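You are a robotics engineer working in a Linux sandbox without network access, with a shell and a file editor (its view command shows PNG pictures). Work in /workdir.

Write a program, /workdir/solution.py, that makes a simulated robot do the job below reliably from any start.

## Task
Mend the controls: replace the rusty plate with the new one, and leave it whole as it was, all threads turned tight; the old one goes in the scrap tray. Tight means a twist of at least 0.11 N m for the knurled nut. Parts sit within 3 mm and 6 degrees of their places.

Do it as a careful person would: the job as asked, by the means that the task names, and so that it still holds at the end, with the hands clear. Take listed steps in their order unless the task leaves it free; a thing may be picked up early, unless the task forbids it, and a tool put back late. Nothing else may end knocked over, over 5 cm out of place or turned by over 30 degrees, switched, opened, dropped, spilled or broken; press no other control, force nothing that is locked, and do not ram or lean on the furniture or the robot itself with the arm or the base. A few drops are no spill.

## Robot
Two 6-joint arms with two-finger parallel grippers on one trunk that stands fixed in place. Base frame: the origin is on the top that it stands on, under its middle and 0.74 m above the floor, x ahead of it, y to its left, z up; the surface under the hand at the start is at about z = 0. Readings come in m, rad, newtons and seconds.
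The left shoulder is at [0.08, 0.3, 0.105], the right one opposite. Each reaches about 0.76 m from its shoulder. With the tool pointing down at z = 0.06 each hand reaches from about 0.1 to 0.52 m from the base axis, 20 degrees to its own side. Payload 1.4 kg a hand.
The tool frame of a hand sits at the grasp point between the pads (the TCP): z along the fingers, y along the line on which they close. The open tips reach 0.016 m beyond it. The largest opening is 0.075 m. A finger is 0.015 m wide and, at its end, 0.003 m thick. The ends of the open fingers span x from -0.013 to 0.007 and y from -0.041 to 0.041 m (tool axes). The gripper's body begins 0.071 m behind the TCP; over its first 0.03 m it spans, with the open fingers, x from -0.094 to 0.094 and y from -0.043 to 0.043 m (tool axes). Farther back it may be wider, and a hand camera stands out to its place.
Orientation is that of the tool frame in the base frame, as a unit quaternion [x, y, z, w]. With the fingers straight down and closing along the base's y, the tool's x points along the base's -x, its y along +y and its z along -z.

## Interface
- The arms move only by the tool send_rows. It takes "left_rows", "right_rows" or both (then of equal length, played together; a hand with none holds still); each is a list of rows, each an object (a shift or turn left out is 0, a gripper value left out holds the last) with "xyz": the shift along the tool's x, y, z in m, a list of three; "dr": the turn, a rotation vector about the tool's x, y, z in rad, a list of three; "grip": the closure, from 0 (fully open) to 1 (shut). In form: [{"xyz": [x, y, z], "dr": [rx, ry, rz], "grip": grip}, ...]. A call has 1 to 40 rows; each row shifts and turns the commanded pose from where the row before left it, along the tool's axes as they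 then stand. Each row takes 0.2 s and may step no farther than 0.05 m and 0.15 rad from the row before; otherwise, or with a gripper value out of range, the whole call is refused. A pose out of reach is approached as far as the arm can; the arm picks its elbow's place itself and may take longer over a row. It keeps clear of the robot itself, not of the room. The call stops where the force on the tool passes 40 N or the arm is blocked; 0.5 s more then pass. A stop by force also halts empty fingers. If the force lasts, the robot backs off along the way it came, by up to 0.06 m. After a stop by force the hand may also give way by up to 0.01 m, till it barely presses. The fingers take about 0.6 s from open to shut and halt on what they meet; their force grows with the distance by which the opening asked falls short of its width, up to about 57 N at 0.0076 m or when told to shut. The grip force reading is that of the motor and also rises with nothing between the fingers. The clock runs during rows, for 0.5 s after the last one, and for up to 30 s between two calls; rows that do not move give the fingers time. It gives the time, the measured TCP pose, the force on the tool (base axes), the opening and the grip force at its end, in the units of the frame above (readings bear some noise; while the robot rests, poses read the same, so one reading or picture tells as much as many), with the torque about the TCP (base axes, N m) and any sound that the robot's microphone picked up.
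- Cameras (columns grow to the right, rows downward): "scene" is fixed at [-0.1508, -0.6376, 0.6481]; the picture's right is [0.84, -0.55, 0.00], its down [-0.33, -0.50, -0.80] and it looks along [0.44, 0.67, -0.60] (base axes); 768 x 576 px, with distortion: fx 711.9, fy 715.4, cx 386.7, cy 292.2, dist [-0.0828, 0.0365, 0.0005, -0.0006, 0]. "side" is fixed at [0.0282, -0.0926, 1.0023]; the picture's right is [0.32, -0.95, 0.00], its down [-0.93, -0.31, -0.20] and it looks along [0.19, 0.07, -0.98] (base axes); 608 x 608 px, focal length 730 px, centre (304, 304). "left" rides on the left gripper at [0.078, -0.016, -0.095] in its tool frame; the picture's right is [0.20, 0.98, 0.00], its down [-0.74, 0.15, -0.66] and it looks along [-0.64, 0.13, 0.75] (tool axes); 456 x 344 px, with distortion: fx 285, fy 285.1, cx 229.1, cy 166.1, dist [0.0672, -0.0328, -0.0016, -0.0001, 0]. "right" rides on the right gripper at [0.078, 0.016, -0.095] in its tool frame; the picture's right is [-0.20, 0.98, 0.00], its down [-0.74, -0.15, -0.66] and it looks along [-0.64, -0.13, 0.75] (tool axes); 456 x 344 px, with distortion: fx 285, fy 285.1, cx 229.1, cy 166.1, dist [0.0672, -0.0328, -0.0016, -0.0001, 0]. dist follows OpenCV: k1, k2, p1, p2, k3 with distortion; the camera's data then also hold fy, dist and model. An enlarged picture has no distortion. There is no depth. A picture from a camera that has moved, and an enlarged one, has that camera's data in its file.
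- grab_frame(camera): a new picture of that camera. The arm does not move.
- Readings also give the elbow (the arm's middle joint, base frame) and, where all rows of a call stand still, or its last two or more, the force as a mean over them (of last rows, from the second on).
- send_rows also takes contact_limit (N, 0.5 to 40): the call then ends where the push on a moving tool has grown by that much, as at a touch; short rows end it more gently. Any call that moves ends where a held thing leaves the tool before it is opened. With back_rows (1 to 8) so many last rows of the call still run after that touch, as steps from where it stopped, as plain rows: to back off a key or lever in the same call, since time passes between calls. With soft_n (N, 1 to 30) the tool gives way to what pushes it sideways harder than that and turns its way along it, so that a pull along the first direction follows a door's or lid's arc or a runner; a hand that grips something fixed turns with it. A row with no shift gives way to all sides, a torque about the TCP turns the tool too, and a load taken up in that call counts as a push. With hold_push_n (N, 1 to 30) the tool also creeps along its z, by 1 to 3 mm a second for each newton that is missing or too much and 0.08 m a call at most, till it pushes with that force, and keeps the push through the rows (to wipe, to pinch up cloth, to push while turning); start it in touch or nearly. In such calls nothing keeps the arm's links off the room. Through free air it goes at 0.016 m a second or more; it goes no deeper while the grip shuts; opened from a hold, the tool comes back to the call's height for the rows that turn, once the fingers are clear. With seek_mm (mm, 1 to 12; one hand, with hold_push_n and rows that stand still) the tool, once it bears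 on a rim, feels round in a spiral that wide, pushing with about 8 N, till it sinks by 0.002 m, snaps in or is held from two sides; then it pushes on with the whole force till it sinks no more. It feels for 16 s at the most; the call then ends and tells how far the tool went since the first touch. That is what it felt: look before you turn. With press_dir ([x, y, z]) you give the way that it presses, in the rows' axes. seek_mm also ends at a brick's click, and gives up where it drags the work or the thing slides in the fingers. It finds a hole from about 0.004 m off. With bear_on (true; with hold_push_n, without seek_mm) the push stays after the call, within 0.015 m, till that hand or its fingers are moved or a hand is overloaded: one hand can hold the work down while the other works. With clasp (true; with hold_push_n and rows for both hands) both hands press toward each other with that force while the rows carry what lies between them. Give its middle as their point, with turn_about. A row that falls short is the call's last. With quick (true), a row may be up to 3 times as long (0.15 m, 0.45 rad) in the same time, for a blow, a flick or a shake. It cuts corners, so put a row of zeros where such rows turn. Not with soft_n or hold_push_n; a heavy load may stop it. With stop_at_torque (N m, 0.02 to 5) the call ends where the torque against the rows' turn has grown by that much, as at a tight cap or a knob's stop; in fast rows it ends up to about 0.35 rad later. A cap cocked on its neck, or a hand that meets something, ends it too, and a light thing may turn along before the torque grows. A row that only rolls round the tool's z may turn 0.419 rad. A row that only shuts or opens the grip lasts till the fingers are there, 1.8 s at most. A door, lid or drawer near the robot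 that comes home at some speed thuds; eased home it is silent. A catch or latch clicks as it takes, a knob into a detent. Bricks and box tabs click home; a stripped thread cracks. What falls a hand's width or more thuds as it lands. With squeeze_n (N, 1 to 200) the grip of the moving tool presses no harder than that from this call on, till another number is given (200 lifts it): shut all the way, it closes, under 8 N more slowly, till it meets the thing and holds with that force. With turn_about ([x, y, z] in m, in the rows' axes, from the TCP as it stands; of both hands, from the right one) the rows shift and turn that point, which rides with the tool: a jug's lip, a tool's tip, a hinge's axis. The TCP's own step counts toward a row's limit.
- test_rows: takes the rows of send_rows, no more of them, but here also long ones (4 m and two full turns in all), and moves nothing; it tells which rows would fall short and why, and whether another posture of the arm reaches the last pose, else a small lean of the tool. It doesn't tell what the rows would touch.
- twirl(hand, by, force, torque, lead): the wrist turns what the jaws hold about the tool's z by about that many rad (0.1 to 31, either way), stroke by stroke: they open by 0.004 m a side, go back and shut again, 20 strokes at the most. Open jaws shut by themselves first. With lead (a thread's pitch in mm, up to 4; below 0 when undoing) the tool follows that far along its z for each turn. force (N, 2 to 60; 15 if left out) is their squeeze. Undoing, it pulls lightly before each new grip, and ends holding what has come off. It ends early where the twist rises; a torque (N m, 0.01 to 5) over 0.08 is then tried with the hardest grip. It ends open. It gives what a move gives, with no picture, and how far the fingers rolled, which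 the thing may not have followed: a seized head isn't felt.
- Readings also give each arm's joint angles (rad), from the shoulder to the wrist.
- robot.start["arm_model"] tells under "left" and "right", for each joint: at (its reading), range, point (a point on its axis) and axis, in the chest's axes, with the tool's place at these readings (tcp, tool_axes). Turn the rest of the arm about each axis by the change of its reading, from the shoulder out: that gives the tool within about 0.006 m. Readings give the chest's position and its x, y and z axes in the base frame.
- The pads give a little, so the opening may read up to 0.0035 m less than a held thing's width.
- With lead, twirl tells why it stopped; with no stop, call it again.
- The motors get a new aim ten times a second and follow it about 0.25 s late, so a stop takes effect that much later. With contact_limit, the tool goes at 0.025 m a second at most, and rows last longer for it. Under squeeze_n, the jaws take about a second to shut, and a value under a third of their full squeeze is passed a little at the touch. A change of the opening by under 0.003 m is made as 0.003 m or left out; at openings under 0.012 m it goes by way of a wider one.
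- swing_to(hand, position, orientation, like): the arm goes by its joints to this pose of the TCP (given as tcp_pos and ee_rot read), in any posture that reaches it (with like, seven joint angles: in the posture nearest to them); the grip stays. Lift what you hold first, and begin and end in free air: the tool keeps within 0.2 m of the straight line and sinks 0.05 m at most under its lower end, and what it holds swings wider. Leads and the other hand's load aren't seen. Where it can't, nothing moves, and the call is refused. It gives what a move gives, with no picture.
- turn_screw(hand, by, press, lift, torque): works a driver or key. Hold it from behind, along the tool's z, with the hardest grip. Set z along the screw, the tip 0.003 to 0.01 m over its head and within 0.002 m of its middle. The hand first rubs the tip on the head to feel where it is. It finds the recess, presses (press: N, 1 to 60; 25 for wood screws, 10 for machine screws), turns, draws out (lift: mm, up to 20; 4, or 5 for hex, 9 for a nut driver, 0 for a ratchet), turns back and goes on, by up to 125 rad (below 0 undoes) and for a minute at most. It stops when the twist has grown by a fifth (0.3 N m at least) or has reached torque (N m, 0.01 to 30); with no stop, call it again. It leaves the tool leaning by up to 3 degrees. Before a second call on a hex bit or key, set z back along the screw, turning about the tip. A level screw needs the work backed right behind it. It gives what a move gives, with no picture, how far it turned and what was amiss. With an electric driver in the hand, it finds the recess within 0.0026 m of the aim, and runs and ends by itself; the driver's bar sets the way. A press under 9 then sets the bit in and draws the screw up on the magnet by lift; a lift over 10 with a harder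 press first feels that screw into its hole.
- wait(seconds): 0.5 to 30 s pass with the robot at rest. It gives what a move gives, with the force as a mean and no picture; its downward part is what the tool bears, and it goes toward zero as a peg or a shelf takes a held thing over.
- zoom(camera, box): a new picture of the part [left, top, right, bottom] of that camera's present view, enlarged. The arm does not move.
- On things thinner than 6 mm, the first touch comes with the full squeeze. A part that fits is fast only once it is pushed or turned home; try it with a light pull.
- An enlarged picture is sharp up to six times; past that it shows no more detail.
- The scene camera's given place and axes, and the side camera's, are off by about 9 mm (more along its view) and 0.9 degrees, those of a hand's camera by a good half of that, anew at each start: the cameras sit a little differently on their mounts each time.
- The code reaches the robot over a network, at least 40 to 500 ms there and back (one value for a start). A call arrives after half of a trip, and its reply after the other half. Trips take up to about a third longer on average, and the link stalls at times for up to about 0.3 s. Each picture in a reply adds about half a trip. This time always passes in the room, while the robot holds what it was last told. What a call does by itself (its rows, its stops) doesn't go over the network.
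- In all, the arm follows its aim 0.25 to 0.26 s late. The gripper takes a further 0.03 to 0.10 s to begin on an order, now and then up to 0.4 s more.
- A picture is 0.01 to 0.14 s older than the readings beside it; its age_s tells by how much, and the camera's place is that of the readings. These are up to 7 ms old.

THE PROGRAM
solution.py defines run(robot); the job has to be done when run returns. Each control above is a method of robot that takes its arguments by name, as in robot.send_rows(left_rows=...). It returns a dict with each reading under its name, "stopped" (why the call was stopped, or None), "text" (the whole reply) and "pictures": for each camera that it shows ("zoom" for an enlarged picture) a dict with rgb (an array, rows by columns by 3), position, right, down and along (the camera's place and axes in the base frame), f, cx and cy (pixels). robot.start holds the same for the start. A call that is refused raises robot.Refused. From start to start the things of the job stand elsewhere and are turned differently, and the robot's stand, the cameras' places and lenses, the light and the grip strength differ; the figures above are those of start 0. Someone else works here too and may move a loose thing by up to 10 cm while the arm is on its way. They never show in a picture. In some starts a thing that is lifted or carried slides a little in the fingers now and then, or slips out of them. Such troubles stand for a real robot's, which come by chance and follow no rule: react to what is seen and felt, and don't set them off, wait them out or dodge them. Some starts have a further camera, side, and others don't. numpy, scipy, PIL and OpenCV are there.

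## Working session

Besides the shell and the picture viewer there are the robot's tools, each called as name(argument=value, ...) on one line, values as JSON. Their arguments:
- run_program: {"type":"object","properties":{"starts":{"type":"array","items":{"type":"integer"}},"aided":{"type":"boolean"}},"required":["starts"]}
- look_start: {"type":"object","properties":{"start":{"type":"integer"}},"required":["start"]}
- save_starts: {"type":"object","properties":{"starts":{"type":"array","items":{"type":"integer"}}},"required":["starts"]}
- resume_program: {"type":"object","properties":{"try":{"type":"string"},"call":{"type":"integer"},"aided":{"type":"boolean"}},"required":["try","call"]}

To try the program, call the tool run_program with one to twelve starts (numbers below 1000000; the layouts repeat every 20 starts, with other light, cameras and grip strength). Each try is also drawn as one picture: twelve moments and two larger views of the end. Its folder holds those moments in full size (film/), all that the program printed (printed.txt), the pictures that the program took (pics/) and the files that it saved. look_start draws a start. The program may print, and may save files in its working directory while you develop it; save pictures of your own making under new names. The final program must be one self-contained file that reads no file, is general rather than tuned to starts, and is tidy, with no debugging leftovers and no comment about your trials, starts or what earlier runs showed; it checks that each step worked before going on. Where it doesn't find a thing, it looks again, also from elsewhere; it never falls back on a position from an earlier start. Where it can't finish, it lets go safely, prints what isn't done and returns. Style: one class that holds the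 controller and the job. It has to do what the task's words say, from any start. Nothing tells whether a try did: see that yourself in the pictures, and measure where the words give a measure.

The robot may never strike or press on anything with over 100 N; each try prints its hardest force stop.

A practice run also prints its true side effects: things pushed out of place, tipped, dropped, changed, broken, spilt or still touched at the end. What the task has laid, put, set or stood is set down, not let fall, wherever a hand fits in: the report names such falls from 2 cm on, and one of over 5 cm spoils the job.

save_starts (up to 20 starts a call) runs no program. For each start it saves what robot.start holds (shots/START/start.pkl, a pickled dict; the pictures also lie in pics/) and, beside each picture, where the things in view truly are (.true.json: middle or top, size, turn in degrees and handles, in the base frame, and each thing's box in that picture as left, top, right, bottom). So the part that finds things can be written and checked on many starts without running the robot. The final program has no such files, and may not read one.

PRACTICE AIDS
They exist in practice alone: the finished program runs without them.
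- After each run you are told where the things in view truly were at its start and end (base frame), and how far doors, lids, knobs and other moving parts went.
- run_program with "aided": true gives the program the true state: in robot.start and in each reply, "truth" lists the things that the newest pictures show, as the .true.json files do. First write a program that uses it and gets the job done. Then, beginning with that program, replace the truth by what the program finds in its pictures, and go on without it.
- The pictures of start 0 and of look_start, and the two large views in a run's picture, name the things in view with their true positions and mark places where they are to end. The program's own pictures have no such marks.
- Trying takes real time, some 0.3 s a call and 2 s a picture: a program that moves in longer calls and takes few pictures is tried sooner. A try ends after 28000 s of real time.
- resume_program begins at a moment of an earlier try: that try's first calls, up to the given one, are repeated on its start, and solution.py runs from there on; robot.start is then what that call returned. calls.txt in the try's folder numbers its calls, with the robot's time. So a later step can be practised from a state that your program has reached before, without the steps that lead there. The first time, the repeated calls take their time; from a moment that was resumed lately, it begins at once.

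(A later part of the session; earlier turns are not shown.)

```bash
cd /workdir; ls -R runs | head -60; cut -c1-600 runs/002_start0/printed.txt | grep -v '^right_\|^chest' | head -120; cat runs/002_start0/calls.txt | cut -c1-200 | head -20
```

```text
runs:
002_start0

runs/002_start0:
calls.txt
film
film.png
pics
printed.txt
solution.py

runs/002_start0/film:
00_0s.png
01_6s.png
02_6s.png
03_11s.png
04_16s.png
05_22s.png
06_22s.png
07_27s.png
08_33s.png
09_39s.png
10_39s.png
11_39s.png

runs/002_start0/pics:
000_left.json
000_left.png
000_right.json
000_right.png
000_scene.json
000_scene.png
000_side.json
000_side.png
001_zoom.json
001_zoom.png
002_zoom.json
002_zoom.png
004_left.json
004_left.png
007_left.json
007_left.png
009_left.json
009_left.png
011_left.json
011_left.png
013_zoom.json
013_zoom.png
039_left.json
039_left.png
040_zoom.json
040_zoom.png
/workdir/runs/002_start0 ['.link', 'solution.py', 'printed.txt', 'pics'] True
['Refused', 'start']
[{'name': 'new plate', 'centre': [0.272, 0.197, 0.02], 'size': [0.16, 0.034, 0.002], 'yaw': -127.0, 'tilt': 0, 'foot_top_z': [0.019, 0.021]}, {'name': 'knurled nut', 'centre': [0.232, 0.028, 0.047], 'size': [0.016, 0.016, 0.006], 'yaw': -90.0, 'tilt': 0, 'foot_top_z': [0.044, 0.05]}, {'name': 'dome knob', 'centre': [0.232, 0.028, 0.062], 'size': [0.019, 0.019, 0.019], 'yaw': -90.0, 'tilt': 0, 'foot_top_z': [0.052, 0.071]}, {'name': 'knurled nut', 'centre': [0.232, -0.02, 0.047], 'size': [0.016, 0.016, 0.006], 'yaw': -90.0, 'tilt': 0, 'foot_top_z': [0.044, 0.05]}, {'name': 'dome knob', 'centre'
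3.80 times; it has an f, cx and cy of its own
{'position': array([ 0.0282, -0.0926,  1.0023]), 'right': array([ 0.3183, -0.948 ,  0.    ]), 'down': array([-0.928 , -0.3116, -0.2044]), 'along': array([ 0.1938,  0.0651, -0.9789]), 'f': 2775.4, 'cx': 319.2, 'cy': 319.2, 'age_s': 0.099} (608, 608, 3) ['stopped', 'text', '3.80 times; it has an f, cx and cy of its own', 'truth', 'pictures']
dt 0.748157262802124
(608, 608, 3)
cmd [0.33 0.25 0.16] [0. 1. 0. 0.]
time_s: 2.7
left_tcp_pos: [0.3332, 0.2487, 0.1594]
left_ee_rot: [0.0, 1.0, 0.0, -0.001]
left_contact_force: [5.5, 0.4, 3.1]
left_wrist_torque: [-0.02, 0.02, -0.07]
left_width: 0.075
left_grip_force: 0.1
left_joint angles: [0.161, 0.199, 0.0, 1.47, 1.475, 1.571, 0.159]
left_elbow: [0.131, 0.2879, 0.3641]
left joints allow a turn about the tool's z of: [2.269, -1.92]
taken 0.6022684574127197 ['stopped', 'text', 'taken', 'truth', 'pictures']
cmd [0.232 0.028 0.16 ] [0. 1. 0. 0.]
time_s: 5.9
left_tcp_pos: [0.2311, 0.0279, 0.1593]
left_ee_rot: [0.001, 1.0, -0.006, -0.001]
left_contact_force: [-2.9, 2.9, -3.1]
left_wrist_torque: [-0.12, -0.03, -0.06]
left_width: 0.075
left_grip_force: 0.0
left_joint angles: [0.897, 0.293, 0.0, 1.353, 1.489, 1.56, 0.895]
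left_elbow: [0.1199, 0.2251, 0.358]
left joints allow a turn about the tool's z of: [3.142, -1.047]
taken 1.1408941745758057 ['stopped', 'text', 'taken', 'truth', 'pictures']
cmd [0.232 0.028 0.1  ] [0. 1. 0. 0.]
time_s: 7.8
left_tcp_pos: [0.2316, 0.027, 0.1029]
left_ee_rot: [0.001, 1.0, -0.003, -0.003]
left_contact_force: [0.0, 0.2, 2.0]
left_wrist_torque: [0.05, 0.07, -0.03]
left_width: 0.075
left_grip_force: 0.0
left_joint angles: [0.899, 0.291, 0.0, 1.58, 1.271, 1.562, 0.897]
left_elbow: [0.1199, 0.2251, 0.358]
left joints allow a turn about the tool's z of: [3.142, -1.047]
taken 0.6172318458557129 ['stopped', 'text', 'taken', 'truth', 'pictures']
cmd [0.232 0.028 0.1  ] [0.38941834 0.92106099 0.         0.        ]
time_s: 10.7
left_tcp_pos: [0.2327, 0.0292, 0.1001]
left_ee_rot: [0.387, 0.922, 0.0, 0.001]
left_contact_force: [0.4, -0.4, -0.1]
left_wrist_torque: [0.0, 0.02, 0.01]
left_width: 0.075
left_grip_force: 0.0
left_joint angles: [0.977, 0.356, 0.0, 1.503, 1.283, 1.571, 0.183]
left_elbow: [0.123, 0.2071, 0.3519]
left joints allow a turn about the tool's z of: [2.269, -1.92]
taken 0.6474697589874268 ['stopped', 'text', 'taken', 'truth', 'pictures']
2.50 times; it has an f, cx and cy of its own (347, 456, 3) {'position': array([0.166 , 0.0738, 0.194 ]), 'right': array([ 0.5554,  0.8315, -0.0012]), 'down': array([ 0.6286, -0.4189,  0.6552]), 'along': array([ 0.5444, -0.3647, -0.7554]), 'f': 712.0, 'cx': 201.2, 'cy': 262.1, 'age_s': 0.095}
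[0.2327, 0.0293, 0.1] [0.387, 0.922, 0.0, 0.0] 13.0
[0.2326, 0.0293, 0.1] [0.387, 0.922, 0.0, 0.0] 14.1
[0.2326, 0.0293, 0.1] [0.387, 0.922, 0.0, 0.0] 15.1
[0.2326, 0.0293, 0.1] [0.387, 0.922, 0.0, 0.0] 16.3
0.001 [0.2331, 0.0294, 0.1011] [0.388, 0.922, -0.001, 0.0] [0.0, -0.5, 0.7] 17.4
0.001 [0.2338, 0.0296, 0.1008] [0.388, 0.921, -0.001, 0.0] [0.0, -0.5, 0.7] 18.5
0.001 [0.2342, 0.03, 0.1008] [0.388, 0.921, -0.001, 0.0] [-0.2, 0.1, 0.9] 19.6
0.001 [0.2344, 0.0301, 0.1008] [0.389, 0.921, 0.0, 0.001] [0.8, -0.6, 0.5] 20.7
0.001 [0.235, 0.0311, 0.1007] [0.389, 0.921, 0.0, 0.0] [-0.2, -0.4, 0.5] 21.8
0.001 [0.2362, 0.0326, 0.1001] [0.389, 0.921, 0.0, -0.001] [1.0, -2.8, 1.8] 22.9
-0.001 [0.2357, 0.0326, 0.0999] [0.39, 0.921, 0.0, -0.001] [-0.1, -1.2, 0.8] 24.0
-0.001 [0.2352, 0.0321, 0.0999] [0.39, 0.921, 0.0, -0.001] [0.2, 0.2, -0.8] 25.2
-0.001 [0.2347, 0.0318, 0.0999] [0.391, 0.921, 0.0, -0.001] [0.7, 0.3, 0.0] 26.2
-0.001 [0.2344, 0.0309, 0.1002] [0.391, 0.921, 0.0, -0.001] [-1.9, 1.7, -1.5] 27.3
-0.001 [0.2338, 0.0304, 0.1002] [0.391, 0.921, 0.0, -0.001] [-0.1, 0.0, -0.7] 28.4
-0.001 [0.2321, 0.0295, 0.1003] [0.391, 0.921, 0.0, -0.001] [-0.7, 1.7, -1.1] 29.5
-0.001 [0.2317, 0.029, 0.1004] [0.391, 0.921, 0.0, -0.001] [0.1, 0.4, -1.0] 30.6
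-0.001 [0.2311, 0.0284, 0.1004] [0.391, 0.921, 0.0, -0.001] [-0.1, 1.4, -0.1] 31.7
-0.001 [0.23, 0.0274, 0.1006] [0.391, 0.921, 0.0, 0.0] [-0.6, 0.6, -1.0] 32.8
-0.001 [0.2294, 0.027, 0.1005] [0.391, 0.921, 0.0, 0.0] [0.5, 1.4, 1.3] 33.8
time_s: 35.5
left_tcp_pos: [0.2286, 0.0262, 0.1004]
left_ee_rot: [0.391, 0.92, -0.001, 0.0]
left_contact_force: [-0.2, 0.0, 0.7]
left_mean force: [0.51, 0.02, 0.04]
left_wrist_torque: [0.03, 0.02, 0.01]
left_width: 0.0
left_grip_force: 43.7
left_joint angles: [0.993, 0.358, 0.0, 1.499, 1.285, 1.571, 0.188]
left_elbow: [0.1209, 0.206, 0.3518]
left joints allow a turn about the tool's z of: [2.269, -1.92]
left hand would fall short: row 1 (row 1: joint 4 at its end (1 is at the shoulder); short by 0.208 m and 0.0 rad; no clear posture reaches the last pose from here)
time_s: 39.0
left_tcp_pos: [0.2286, 0.0262, 0.1004]
left_ee_rot: [0.391, 0.92, 0.0, 0.0]
left_contact_force: [-0.1, 0.6, 0.7]
left_mean force: [0.08, 0.07, 0.35]
left_wrist_torque: [0.04, 0.0, -0.02]
left_width: 0.0
left_grip_force: 43.7
left_joint angles: [0.993, 0.358, 0.0, 1.499, 1.285, 1.571, 0.188]
left_elbow: [0.1209, 0.206, 0.3518]
1 0.2 s zoom
2 0.8 s zoom
3 2.7 s send_rows
4 3.1 s grab_frame
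5 5.9 s send_rows
6 6.3 s grab_frame
7 7.8 s send_rows
8 8.2 s grab_frame
9 10.7 s send_rows
10 11.1 s grab_frame
11 11.6 s zoom
12 13.0 s send_rows
13 14.1 s send_rows
14 15.1 s send_rows
15 16.3 s send_rows
16 17.4 s send_rows
17 18.5 s send_rows
18 19.6 s send_rows
19 20.7 s send_rows
20 21.8 s send_rows
```

```bash
cd /workdir; cat > mont.py <<'EOF'
import sys
from PIL import Image, ImageDraw
def mont(files,out,cols=3,w=640):
    ims=[Image.open(f).convert('RGB') for f in files]
    ims=[i.resize((w,int(i.height*w/i.width)),Image.LANCZOS) for i in ims]
    h=max(i.height for i in ims); rows=(len(ims)+cols-1)//cols
    W=Image.new('RGB',(w*cols,h*rows))
    for k,i in enumerate(ims):
        ImageDraw.Draw(i).text((4,4),files[k].split('/')[-1],fill=(0,255,0))
        W.paste(i,((k%cols)*w,(k//cols)*h))
    W.save(out)
if __name__=='__main__':
    mont(sys.argv[4:],sys.argv[1],int(sys.argv[2]),int(sys.argv[3]))
EOF
P=runs/002_start0/pics; python3 mont.py v/a.png 3 620 $P/001_zoom.png $P/002_zoom.png $P/007_left.png $P/009_left.png $P/011_left.png $P/013_zoom.png $P/039_left.png $P/040_zoom.png $P/004_left.png
```

```text
(no output)
```

View /workdir/v/a.png

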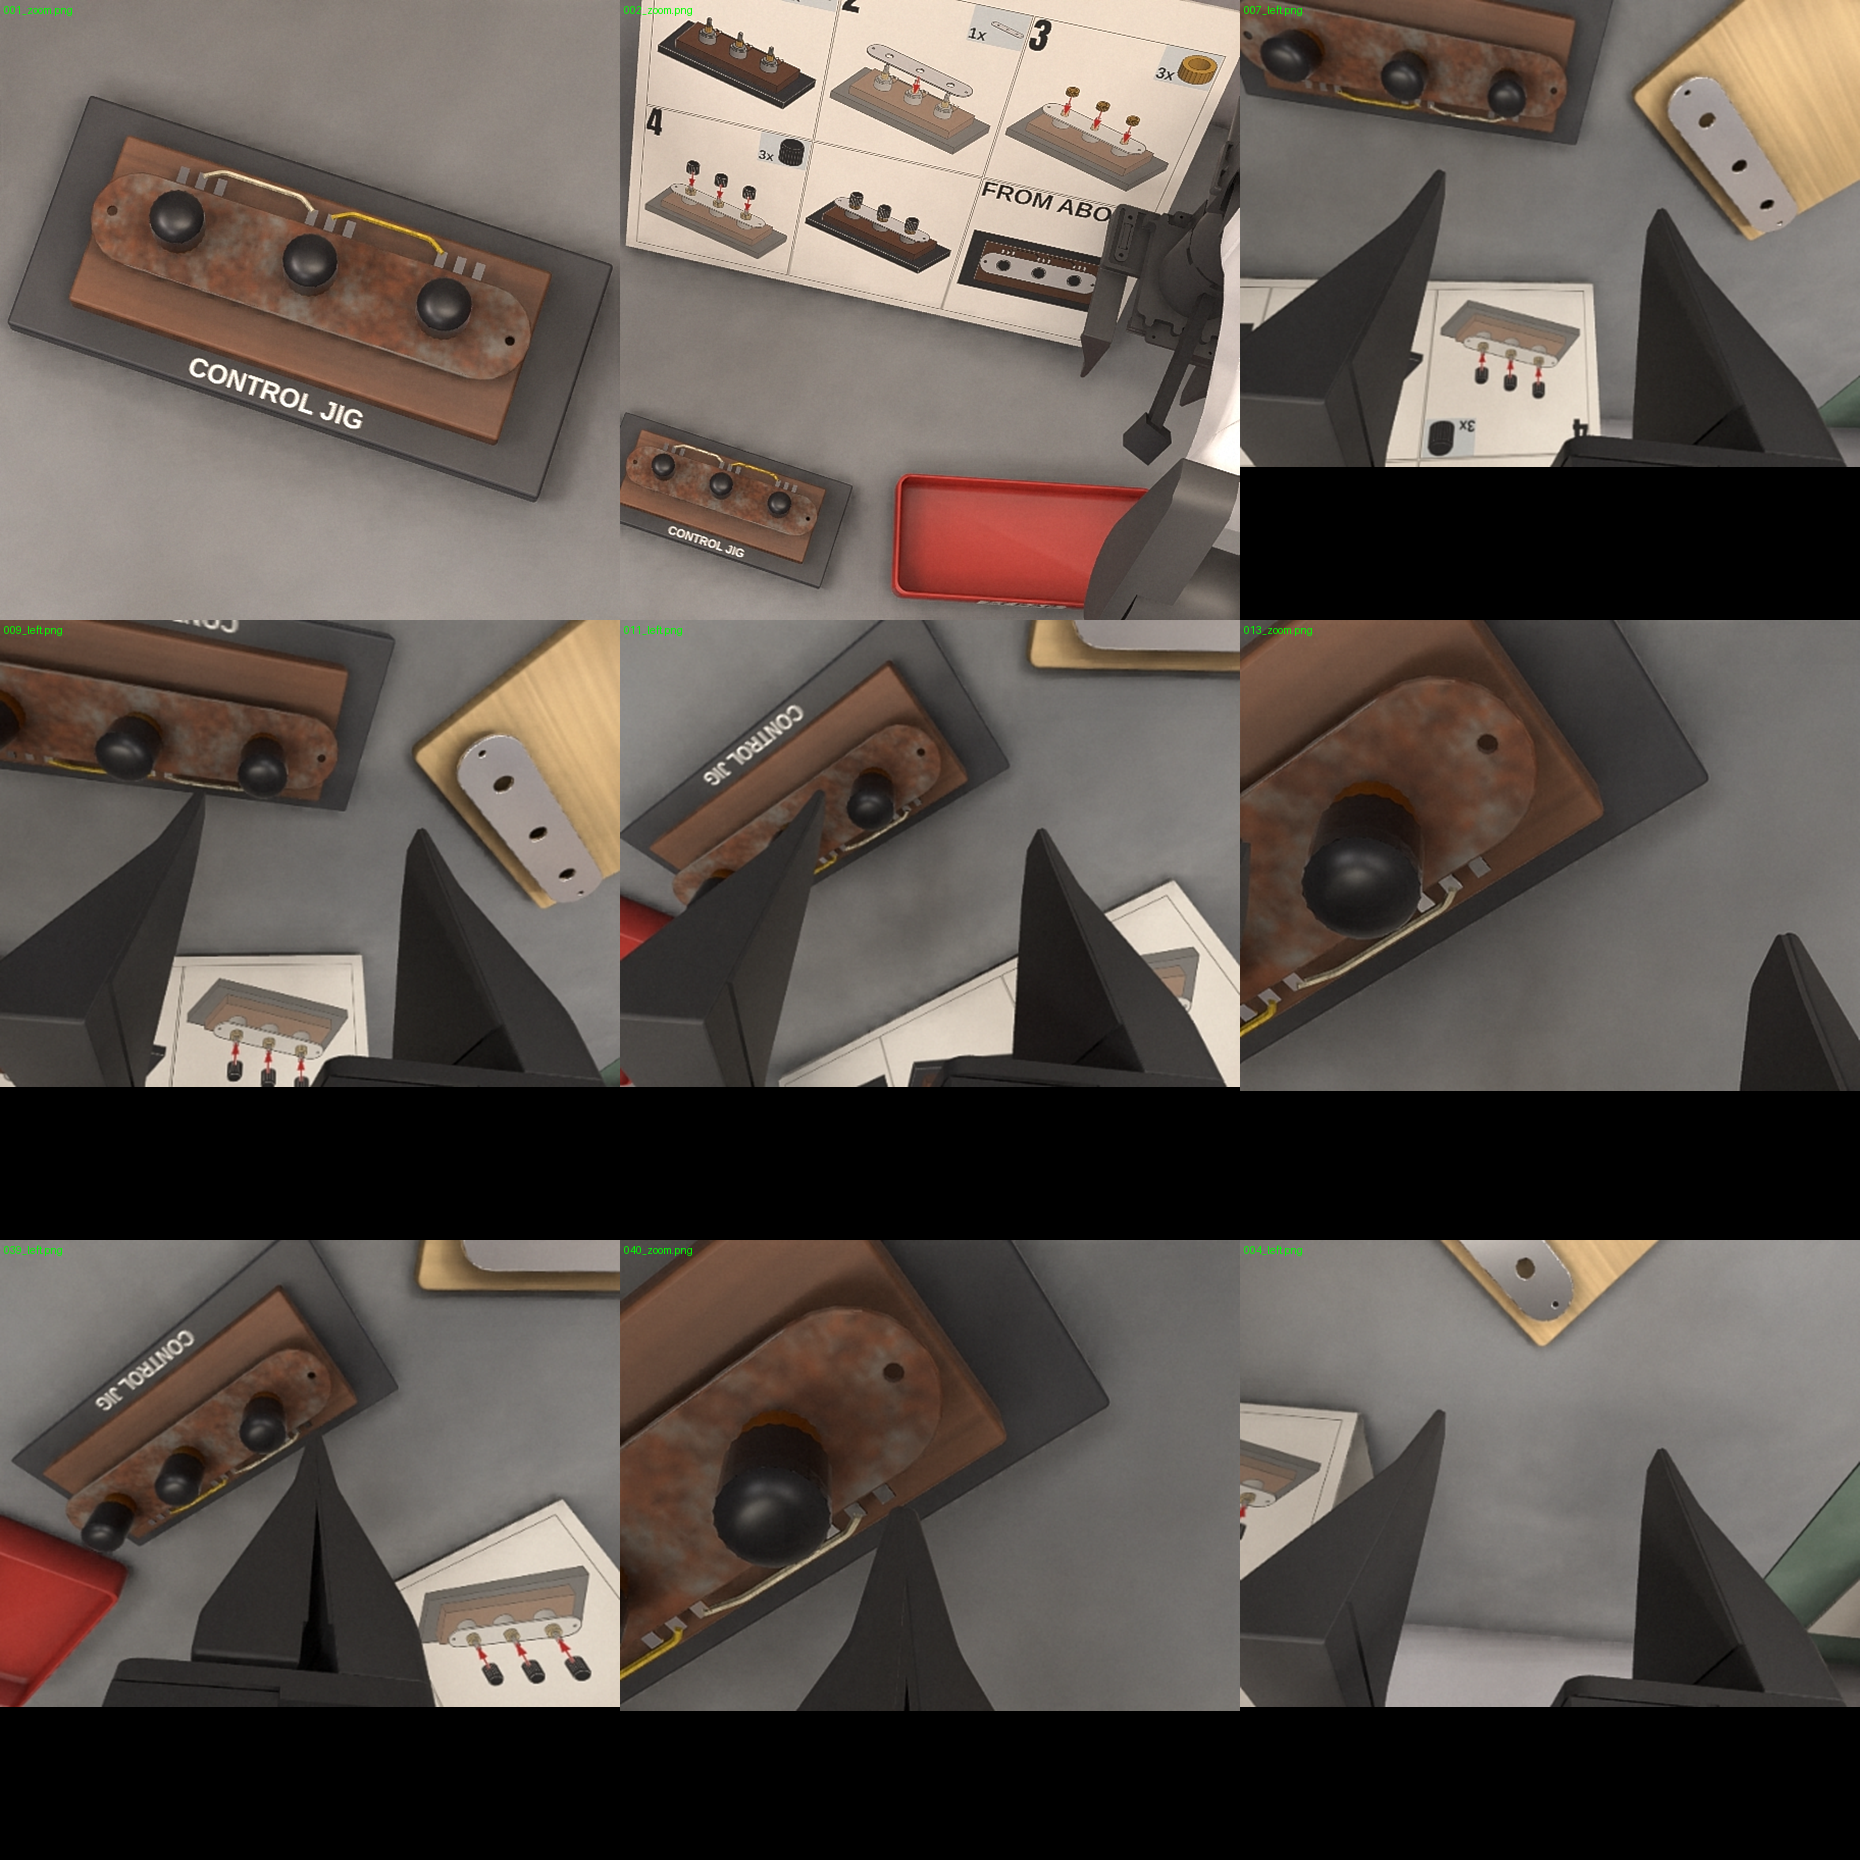

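```bash
cd /workdir; cat > lib0.py <<'EOF'
import numpy as np, os, pickle, time, cv2
from scipy.spatial.transform import Rotation as Ro
def pose(r,h): return np.array(r[h+'_tcp_pos']), Ro.from_quat(r[h+'_ee_rot']).as_matrix()
def down(yaw):
    return Ro.from_euler('z',yaw).as_matrix()@np.diag([-1.,1,-1])
def rows(p0,R0,p1,R1,step=0.03,astep=0.12):
    rv=Ro.from_matrix(R0.T@R1).as_rotvec()
    n=int(max(1,np.ceil(np.linalg.norm(p1-p0)/step),np.ceil(np.linalg.norm(rv)/astep)))
    out=[];R=R0
    for i in range(n):
        out.append({'xyz':list(map(float,R.T@(p1-p0)/n)),'dr':list(map(float,rv/n))})
        R=R@Ro.from_rotvec(rv/n).as_matrix()
    return out
def proj(c,P):
    d=np.atleast_2d(P)-np.array(c['position'])
    x=d@c['right']/(d@c['along']);y=d@c['down']/(d@c['along'])
    if 'dist' in c:
        k1,k2,p1,p2,k3=c['dist'];r2=x*x+y*y;s=1+k1*r2+k2*r2**2+k3*r2**3
        x,y=x*s+2*p1*x*y+p2*(r2+2*x*x),y*s+p1*(r2+2*y*y)+2*p2*x*y
    return np.stack([c['f']*x+c['cx'],c.get('fy',c['f'])*y+c['cy']],-1)
class B:
    def __init__(s,robot):
        s.robot=robot;s.r=robot.start;s.cmd={h:pose(s.r,h) for h in('left','right')};s.log=[]
    def go(s,h,p,R,step=0.03,**k):
        p=np.array(p,float)
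        rr=rows(*s.cmd[h],p,R,step)
        s.r=s.robot.send_rows(**{h+'_rows':rr},**k);s.cmd[h]=(p,R)
        if s.r['stopped']: print('STOP',s.r['stopped'])
        return s.r
    def grip(s,h,w,**k):
        s.r=s.robot.send_rows(**{h+'_rows':[{'grip':1-w/0.075}]},**k);return s.r
    def keep(s,tag,p):
        s.log.append((tag,{k:v for k,v in s.r.items() if k not in('pictures',)},p))
    def grab(s,cam,tag=''):
        p=s.robot.grab_frame(camera=cam)['pictures'][cam];s.keep(tag,p);return p
    def zoom(s,cam,box,tag=''):
        p=s.robot.zoom(camera=cam,box=[int(b) for b in box])['pictures']['zoom'];s.keep(tag,p);return p
    def zoomat(s,cam,P,half,tag=''):
        u=proj(s.robot.start['pictures'][cam],np.array(P))[0]
        return s.zoom(cam,[u[0]-half,u[1]-half*.75,u[0]+half,u[1]+half*.75],tag)
    def save(s): pickle.dump((s.robot.start,s.log),open('log.pkl','wb'))
    def show(s,h,tag=''):
        r=s.r;print(tag,r['time_s'],r[h+'_tcp_pos'],r[h+'_ee_rot'],'F',r[h+'_contact_force'],'w',r[h+'_width'],r[h+'_grip_force'],r['stopped'])
EOF
cat > solution.py <<'EOF'
import sys; sys.path.insert(0,'/workdir')
from lib0 import *
def run(robot):
    b=B(robot)
    b.zoomat('scene',(0.282,0.13,0.04),64,'jig')
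    b.zoomat('scene',(0.25,0.38,0.01),100,'board')
    b.zoomat('scene',(0.291,0.404,0.01),64,'board')
    b.zoomat('scene',(0.21,0.355,0.01),64,'board')
    b.go('left',(0.3,0.36,0.14),down(0))
    for yaw in (0.45,0.45-np.pi/2):
        b.go('left',(0.3,0.4,0.12),down(yaw-1.05+np.pi/2))
        for w in (0.075,0.02):
            b.grip('left',w)
            b.zoomat('scene',(0.3,0.4,0.135),80,'fingers')
    b.save()
EOF
```

```text
(no output)
```

run_program(starts=[8])

```text
start 8: the program ran to its end; ended at 13 s after 15 calls; force stops 0; side effects: none; picture: runs/003_start8/film.png
truly, at the start (base frame, m): new plate middle [0.291, 0.404, 0.02], turned -59.0 degrees; knurled nut middle [0.282, 0.178, 0.047], turned -90.0 degrees; dome knob middle [0.282, 0.178, 0.062], turned -90.0 degrees; knurled nut middle [0.282, 0.13, 0.047], turned -90.0 degrees; dome knob middle [0.282, 0.13, 0.062], turned -90.0 degrees; knurled nut middle [0.282, 0.082, 0.047], turned -90.0 degrees; dome knob middle [0.282, 0.082, 0.062], turned -90.0 degrees; rusty plate middle [0.282, 0.13, 0.043], turned -90.0 degrees; scrap tray top [0.272, -0.128, 0.004], turned -76.0 degrees; yellow patch lead middle [0.403, -0.416, 0.003]; blue patch lead middle [0.321, -0.416, 0.003]; control leaflet middle [0.549, 0.162, 0.133], turned -81.0 degrees; control parts board middle [0.25, 0.38, 0.01], turned -59.0 degrees; control jig middle [0.282, 0.13, 0.032], turned -90.0 degrees; red patch lead middle [0.239, -0.417, 0.003]; yellow plug middle [0.423, -0.5, 0.006], turned 65.0 degrees
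truly, at the end (base frame, m): new plate middle [0.291, 0.404, 0.02], turned -59.0 degrees; knurled nut middle [0.282, 0.178, 0.047], turned -90.0 degrees; dome knob middle [0.282, 0.178, 0.062], turned -90.0 degrees; knurled nut middle [0.282, 0.13, 0.047], turned -90.0 degrees; dome knob middle [0.282, 0.13, 0.062], turned -90.0 degrees; knurled nut middle [0.282, 0.082, 0.047], turned -90.0 degrees; dome knob middle [0.282, 0.082, 0.062], turned -90.0 degrees; rusty plate middle [0.282, 0.13, 0.043], turned -90.0 degrees; scrap tray top [0.272, -0.128, 0.004], turned -76.0 degrees; control parts board middle [0.25, 0.38, 0.01], turned -59.0 degrees; yellow patch lead middle [0.403, -0.416, 0.003]; blue patch lead middle [0.321, -0.416, 0.003]; red patch lead middle [0.239, -0.417, 0.003]; yellow plug middle [0.423, -0.5, 0.006], turned 65.0 degrees; scrap tray middle [0.272, -0.128, 0.014], turned -76.0 degrees; control jig middle [0.282, 0.13, 0.032], turned -90.0 degrees
```

```bash
cd /workdir; python3 mont.py v/a.png 3 600 runs/003_start8/pics/*zoom.png
```

```text
(no output)
```

View /workdir/v/a.png

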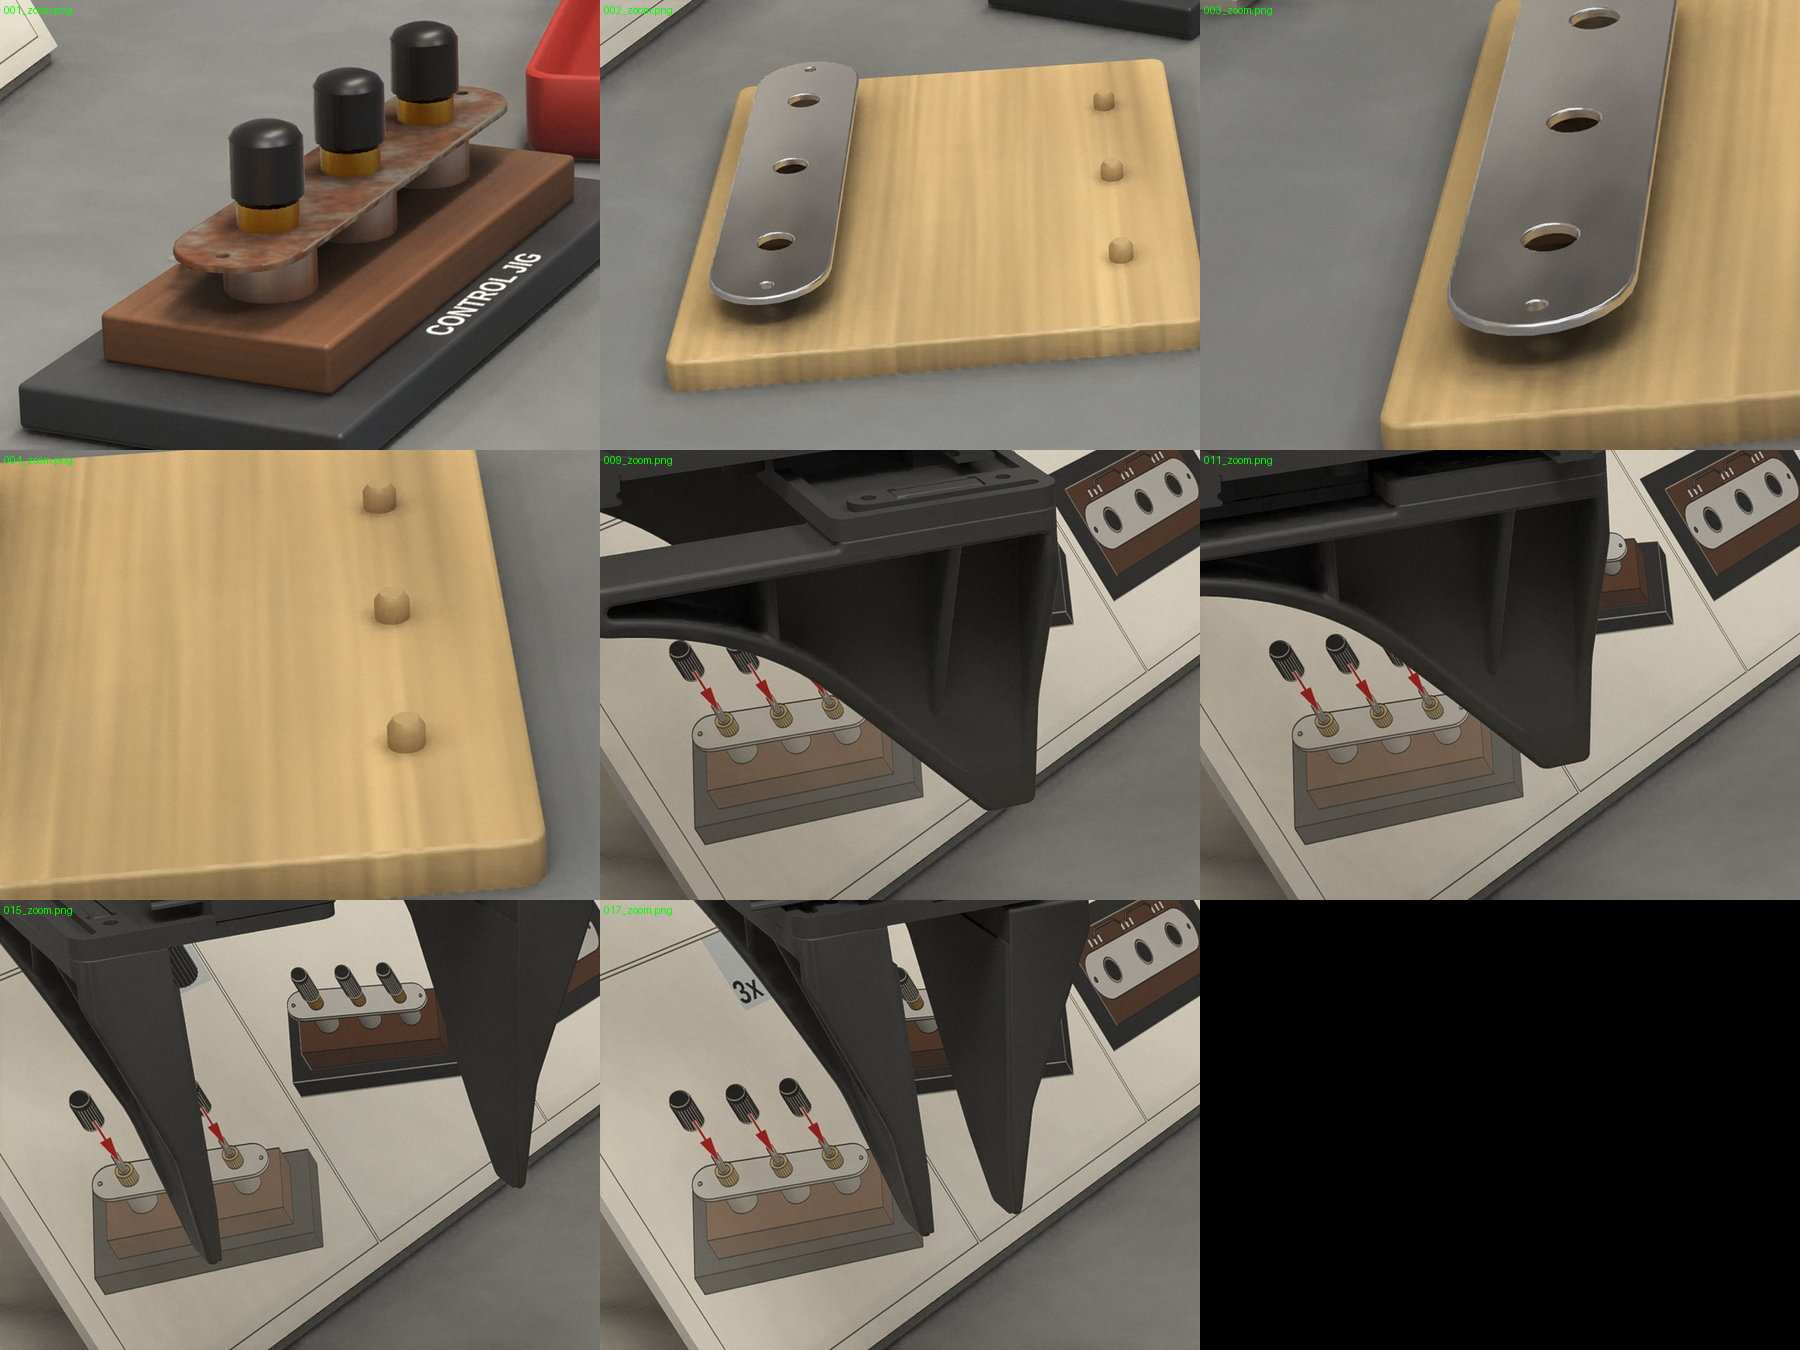

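```bash
cd /workdir; cat > solution.py <<'EOF'
import sys; sys.path.insert(0,'/workdir')
from lib0 import *
def run(robot):
    b=B(robot)
    T={t['name']:t for t in robot.start['truth'] if 'centre' in t}
    j=np.array(T['rusty plate']['centre'])
    for h,s in (('left',1),('right',-1)):
        b.go(h,(0.27,0.29*s,0.15),down(0))
        b.go(h,(0.27,0.29*s,0.15),down(-s*1.4))
        b.grab(h,h+' survey open')
        for w in (0.075,0.05,0.03,0.016,0.0):
            b.grip(h,w)
            b.zoom(h,[130,90,330,240] if w>0.04 else [170,100,290,190],h+' fingers')
        b.grab(h,h+' survey')
        b.go(h,(0.27,0.29*s,0.15),down(-s*0.7))
        b.grab(h,h+' survey')
        b.grip(h,0.03)
        for dy in (0.048*s,0,-0.048*s):
            p=j+[0,dy,0]
            if np.hypot(p[0]-0.06,p[1]-0.3*s)>0.43: continue
            for yaw,z in ((0,0.125),(0,0.10),(-0.8*s,0.10),(-1.57*s,0.10),(-1.57*s,0.125),(-0.8*s,0.125)):
                b.go(h,(p[0],p[1],z),down(yaw))
                b.grab(h,h+' jig')
        b.go(h,(0.27,0.29*s,0.15),down(0))
    b.save()
EOF
```

```text
(no output)
```

run_program(starts=[0,5,7,15], aided=true)

```text
start 0: the program ran to its end; ended at 137 s after 108 calls; force stops 0; side effects: none; picture: runs/004_start0/film.png
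truly, at the start (base frame, m): new plate middle [0.272, 0.197, 0.02], turned -127.0 degrees; knurled nut middle [0.232, 0.028, 0.047], turned -90.0 degrees; dome knob middle [0.232, 0.028, 0.062], turned -90.0 degrees; knurled nut middle [0.232, -0.02, 0.047], turned -90.0 degrees; dome knob middle [0.232, -0.02, 0.062], turned -90.0 degrees; knurled nut middle [0.232, -0.068, 0.047], turned -90.0 degrees; dome knob middle [0.232, -0.068, 0.062], turned -90.0 degrees; rusty plate middle [0.232, -0.02, 0.043], turned -90.0 degrees; scrap tray top [0.274, -0.266, 0.004], turned -75.0 degrees; scrap tray middle [0.274, -0.266, 0.014], turned -75.0 degrees; control parts board middle [0.233, 0.225, 0.01], turned -127.0 degrees; control leaflet middle [0.535, -0.07, 0.133], turned -85.0 degrees; yellow patch lead middle [0.353, -0.566, 0.003]; control jig middle [0.232, -0.02, 0.032], turned -90.0 degrees
truly, at the end (base frame, m): new plate middle [0.272, 0.197, 0.02], turned -127.0 degrees; dome knob middle [0.232, 0.028, 0.062], turned -90.0 degrees; knurled nut middle [0.232, -0.02, 0.047], turned -90.0 degrees; dome knob middle [0.232, -0.02, 0.062], turned -90.0 degrees; knurled nut middle [0.232, -0.068, 0.047], turned -90.0 degrees; dome knob middle [0.232, -0.068, 0.062], turned -90.0 degrees; rusty plate middle [0.232, -0.02, 0.043], turned -90.0 degrees; scrap tray top [0.274, -0.266, 0.004], turned -75.0 degrees; scrap tray middle [0.274, -0.266, 0.014], turned -75.0 degrees; control parts board middle [0.233, 0.225, 0.01], turned -127.0 degrees; control jig middle [0.232, -0.02, 0.032], turned -90.0 degrees; yellow patch lead middle [0.353, -0.566, 0.003]; control leaflet middle [0.535, -0.07, 0.133], turned -85.0 degrees; carton middle [0.197, 0.61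, 0.009], turned 0.0 degrees; carton middle [0.067, 0.61, 0.011], turned 0.0 degrees

start 5: the program ran to its end; ended at 109 s after 96 calls; force stops 0; side effects: none; picture: runs/004_start5/film.png
truly, at the start (base frame, m): new plate middle [0.337, 0.251, 0.02], turned -108.0 degrees; knurled nut middle [0.282, 0.078, 0.047], turned -90.0 degrees; dome knob middle [0.282, 0.078, 0.062], turned -90.0 degrees; knurled nut middle [0.282, 0.03, 0.047], turned -90.0 degrees; dome knob middle [0.282, 0.03, 0.062], turned -90.0 degrees; knurled nut middle [0.282, -0.018, 0.047], turned -90.0 degrees; dome knob middle [0.282, -0.018, 0.062], turned -90.0 degrees; rusty plate middle [0.282, 0.03, 0.043], turned -90.0 degrees; scrap tray top [0.255, -0.243, 0.004], turned -75.0 degrees; control parts board middle [0.291, 0.265, 0.01], turned -108.0 degrees; scrap tray middle [0.255, -0.243, 0.014], turned -75.0 degrees; yellow patch lead middle [0.403, -0.516, 0.003]; blue patch lead middle [0.321, -0.516, 0.003]; red patch lead middle [0.239, -0.517, 0.003]; control jig middle [0.282, 0.03, 0.032], turned -90.0 degrees; control leaflet middle [0.565, 0.017, 0.133], turned -95.0 degrees
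truly, at the end (base frame, m): new plate middle [0.337, 0.251, 0.02], turned -108.0 degrees; knurled nut middle [0.282, 0.078, 0.047], turned -90.0 degrees; dome knob middle [0.282, 0.078, 0.062], turned -90.0 degrees; knurled nut middle [0.282, 0.03, 0.047], turned -90.0 degrees; dome knob middle [0.282, 0.03, 0.062], turned -90.0 degrees; knurled nut middle [0.282, -0.018, 0.047], turned -90.0 degrees; dome knob middle [0.282, -0.018, 0.062], turned -90.0 degrees; rusty plate middle [0.282, 0.03, 0.043], turned -90.0 degrees; scrap tray top [0.255, -0.243, 0.004], turned -75.0 degrees; control parts board middle [0.291, 0.265, 0.01], turned -108.0 degrees; control jig middle [0.282, 0.03, 0.032], turned -90.0 degrees; control leaflet middle [0.565, 0.017, 0.133], turned -95.0 degrees; scrap tray middle [0.255, -0.243, 0.014], turned -75.0 degrees; carton middle [0.247, 0.66, 0.009], turned 0.0 degrees; carton middle [0.117, 0.66, 0.011], turned 0.0 degrees

start 7: the program ran to its end; ended at 82 s after 84 calls; force stops 0; side effects: none; picture: runs/004_start7/film.png
truly, at the start (base frame, m): new plate middle [0.306, 0.212, 0.02], turned -72.0 degrees; knurled nut middle [0.282, -0.022, 0.047], turned -90.0 degrees; dome knob middle [0.282, -0.022, 0.062], turned -90.0 degrees; knurled nut middle [0.282, -0.07, 0.047], turned -90.0 degrees; dome knob middle [0.282, -0.07, 0.062], turned -90.0 degrees; knurled nut middle [0.282, -0.118, 0.047], turned -90.0 degrees; dome knob middle [0.282, -0.118, 0.062], turned -90.0 degrees; rusty plate middle [0.282, -0.07, 0.043], turned -90.0 degrees; scrap tray top [0.281, -0.309, 0.004], turned -104.0 degrees; scrap tray middle [0.281, -0.309, 0.014], turned -104.0 degrees; control parts board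 middle [0.26, 0.197, 0.01], turned -72.0 degrees; control jig middle [0.282, -0.07, 0.032], turned -90.0 degrees; control leaflet middle [0.586, -0.031, 0.133], turned -103.0 degrees; yellow patch lead middle [0.403, -0.616, 0.003]; blue patch lead middle [0.321, -0.616, 0.003]; carton middle [0.117, 0.56, 0.011], turned 0.0 degrees
truly, at the end (base frame, m): new plate middle [0.306, 0.212, 0.02], turned -72.0 degrees; knurled nut middle [0.282, -0.022, 0.047], turned -90.0 degrees; dome knob middle [0.282, -0.022, 0.062], turned -90.0 degrees; knurled nut middle [0.282, -0.07, 0.047], turned -90.0 degrees; dome knob middle [0.282, -0.07, 0.062], turned -90.0 degrees; knurled nut middle [0.282, -0.118, 0.047], turned -90.0 degrees; dome knob middle [0.282, -0.118, 0.062], turned -90.0 degrees; rusty plate middle [0.282, -0.07, 0.043], turned -90.0 degrees; scrap tray top [0.281, -0.309, 0.004], turned -104.0 degrees; scrap tray middle [0.281, -0.309, 0.014], turned -104.0 degrees; control parts board middle [0.26, 0.197, 0.01], turned -72.0 degrees; control jig middle [0.282, -0.07, 0.032], turned -90.0 degrees; carton middle [0.247, 0.56, 0.009], turned 0.0 degrees; blue patch lead middle [0.321, -0.616, 0.003]; carton middle [0.117, 0.56, 0.011], turned 0.0 degrees; yellow patch lead middle [0.403, -0.616, 0.003]
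truly, parts that move: shipping box right back ear turns from 90 (shut) to 0 (open) degrees: 0 at the start, 0 to 0 on the way, 0 at the end; shipping box right side turns from 90 (shut) to 0 (open) degrees: 0 at the start, 0 to 0 on the way, 0 at the end

start 15: the program ran to its end; ended at 95 s after 108 calls; force stops 0; side effects: none; picture: runs/004_start15/film.png
truly, at the start (base frame, m): new plate middle [0.285, 0.289, 0.02], turned -95.0 degrees; knurled nut middle [0.232, 0.078, 0.047], turned -90.0 degrees; dome knob middle [0.232, 0.078, 0.062], turned -90.0 degrees; knurled nut middle [0.232, 0.03, 0.047], turned -90.0 degrees; dome knob middle [0.232, 0.03, 0.062], turned -90.0 degrees; knurled nut middle [0.232, -0.018, 0.047], turned -90.0 degrees; dome knob middle [0.232, -0.018, 0.062], turned -90.0 degrees; rusty plate middle [0.232, 0.03, 0.043], turned -90.0 degrees; scrap tray top [0.211, -0.206, 0.004], turned -104.0 degrees; control parts board middle [0.237, 0.293, 0.01], turned -95.0 degrees; scrap tray middle [0.211, -0.206, 0.014], turned -104.0 degrees; yellow patch lead middle [0.353, -0.516, 0.003]; blue patch lead middle [0.271, -0.516, 0.003]; control leaflet middle [0.515, 0.008, 0.133], turned -92.0 degrees; red patch lead middle [0.189, -0.517, 0.003]; control jig middle [0.232, 0.03, 0.032], turned -90.0 degrees
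truly, at the end (base frame, m): new plate middle [0.285, 0.289, 0.02], turned -95.0 degrees; knurled nut middle [0.232, 0.078, 0.047], turned -90.0 degrees; dome knob middle [0.232, 0.078, 0.062], turned -90.0 degrees; knurled nut middle [0.232, 0.03, 0.047], turned -90.0 degrees; dome knob middle [0.232, 0.03, 0.062], turned -90.0 degrees; knurled nut middle [0.232, -0.018, 0.047], turned -90.0 degrees; dome knob middle [0.232, -0.018, 0.062], turned -90.0 degrees; rusty plate middle [0.232, 0.03, 0.043], turned -90.0 degrees; scrap tray top [0.211, -0.206, 0.004], turned -104.0 degrees; control parts board middle [0.237, 0.293, 0.01], turned -95.0 degrees; scrap tray middle [0.211, -0.206, 0.014], turned -104.0 degrees; blue patch lead middle [0.271, -0.516, 0.003]; yellow patch lead middle [0.353, -0.516, 0.003]; red patch lead middle [0.189, -0.517, 0.003]; control jig middle [0.232, 0.03, 0.032], turned -90.0 degrees; yellow plug middle [0.373, -0.6, 0.006], turned 65.0 degrees
```

```bash
cd /workdir; cat runs/004*/printed.txt; ls runs/004_start5/pics/*.png | tr '\n' ' ' | sed 's/runs.004_start5.pics.//g'; P=runs/004_start5/pics; F=($(ls $P/*_left.png)); G=($(ls $P/*_right.png)); Z=($(ls $P/*zoom.png)); python3 mont.py v/a.png 4 456 ${F[1]} ${F[2]} ${F[3]} ${G[2]} ${F[4]} ${F[5]} ${F[6]} ${F[7]} ${Z[0]} ${Z[2]} ${Z[4]} ${Z[7]}
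```

```text
000_left.png 000_right.png 000_scene.png 000_side.png 003_left.png 006_zoom.png 008_zoom.png 010_zoom.png 013_zoom.png 015_zoom.png 016_left.png 018_left.png 022_left.png 024_left.png 027_left.png 029_left.png 031_left.png 034_left.png 036_left.png 038_left.png 041_left.png 043_left.png 045_left.png 048_left.png 050_left.png 052_left.png 055_left.png 057_left.png 059_left.png 062_left.png 067_right.png 069_zoom.png 072_zoom.png 074_zoom.png 076_zoom.png 079_zoom.png 080_right.png 082_right.png 086_right.png 088_right.png 090_right.png 093_right.png 095_right.png 097_right.png 100_right.png 102_right.png 104_right.png 107_right.png 109_right.png 111_right.png 
```

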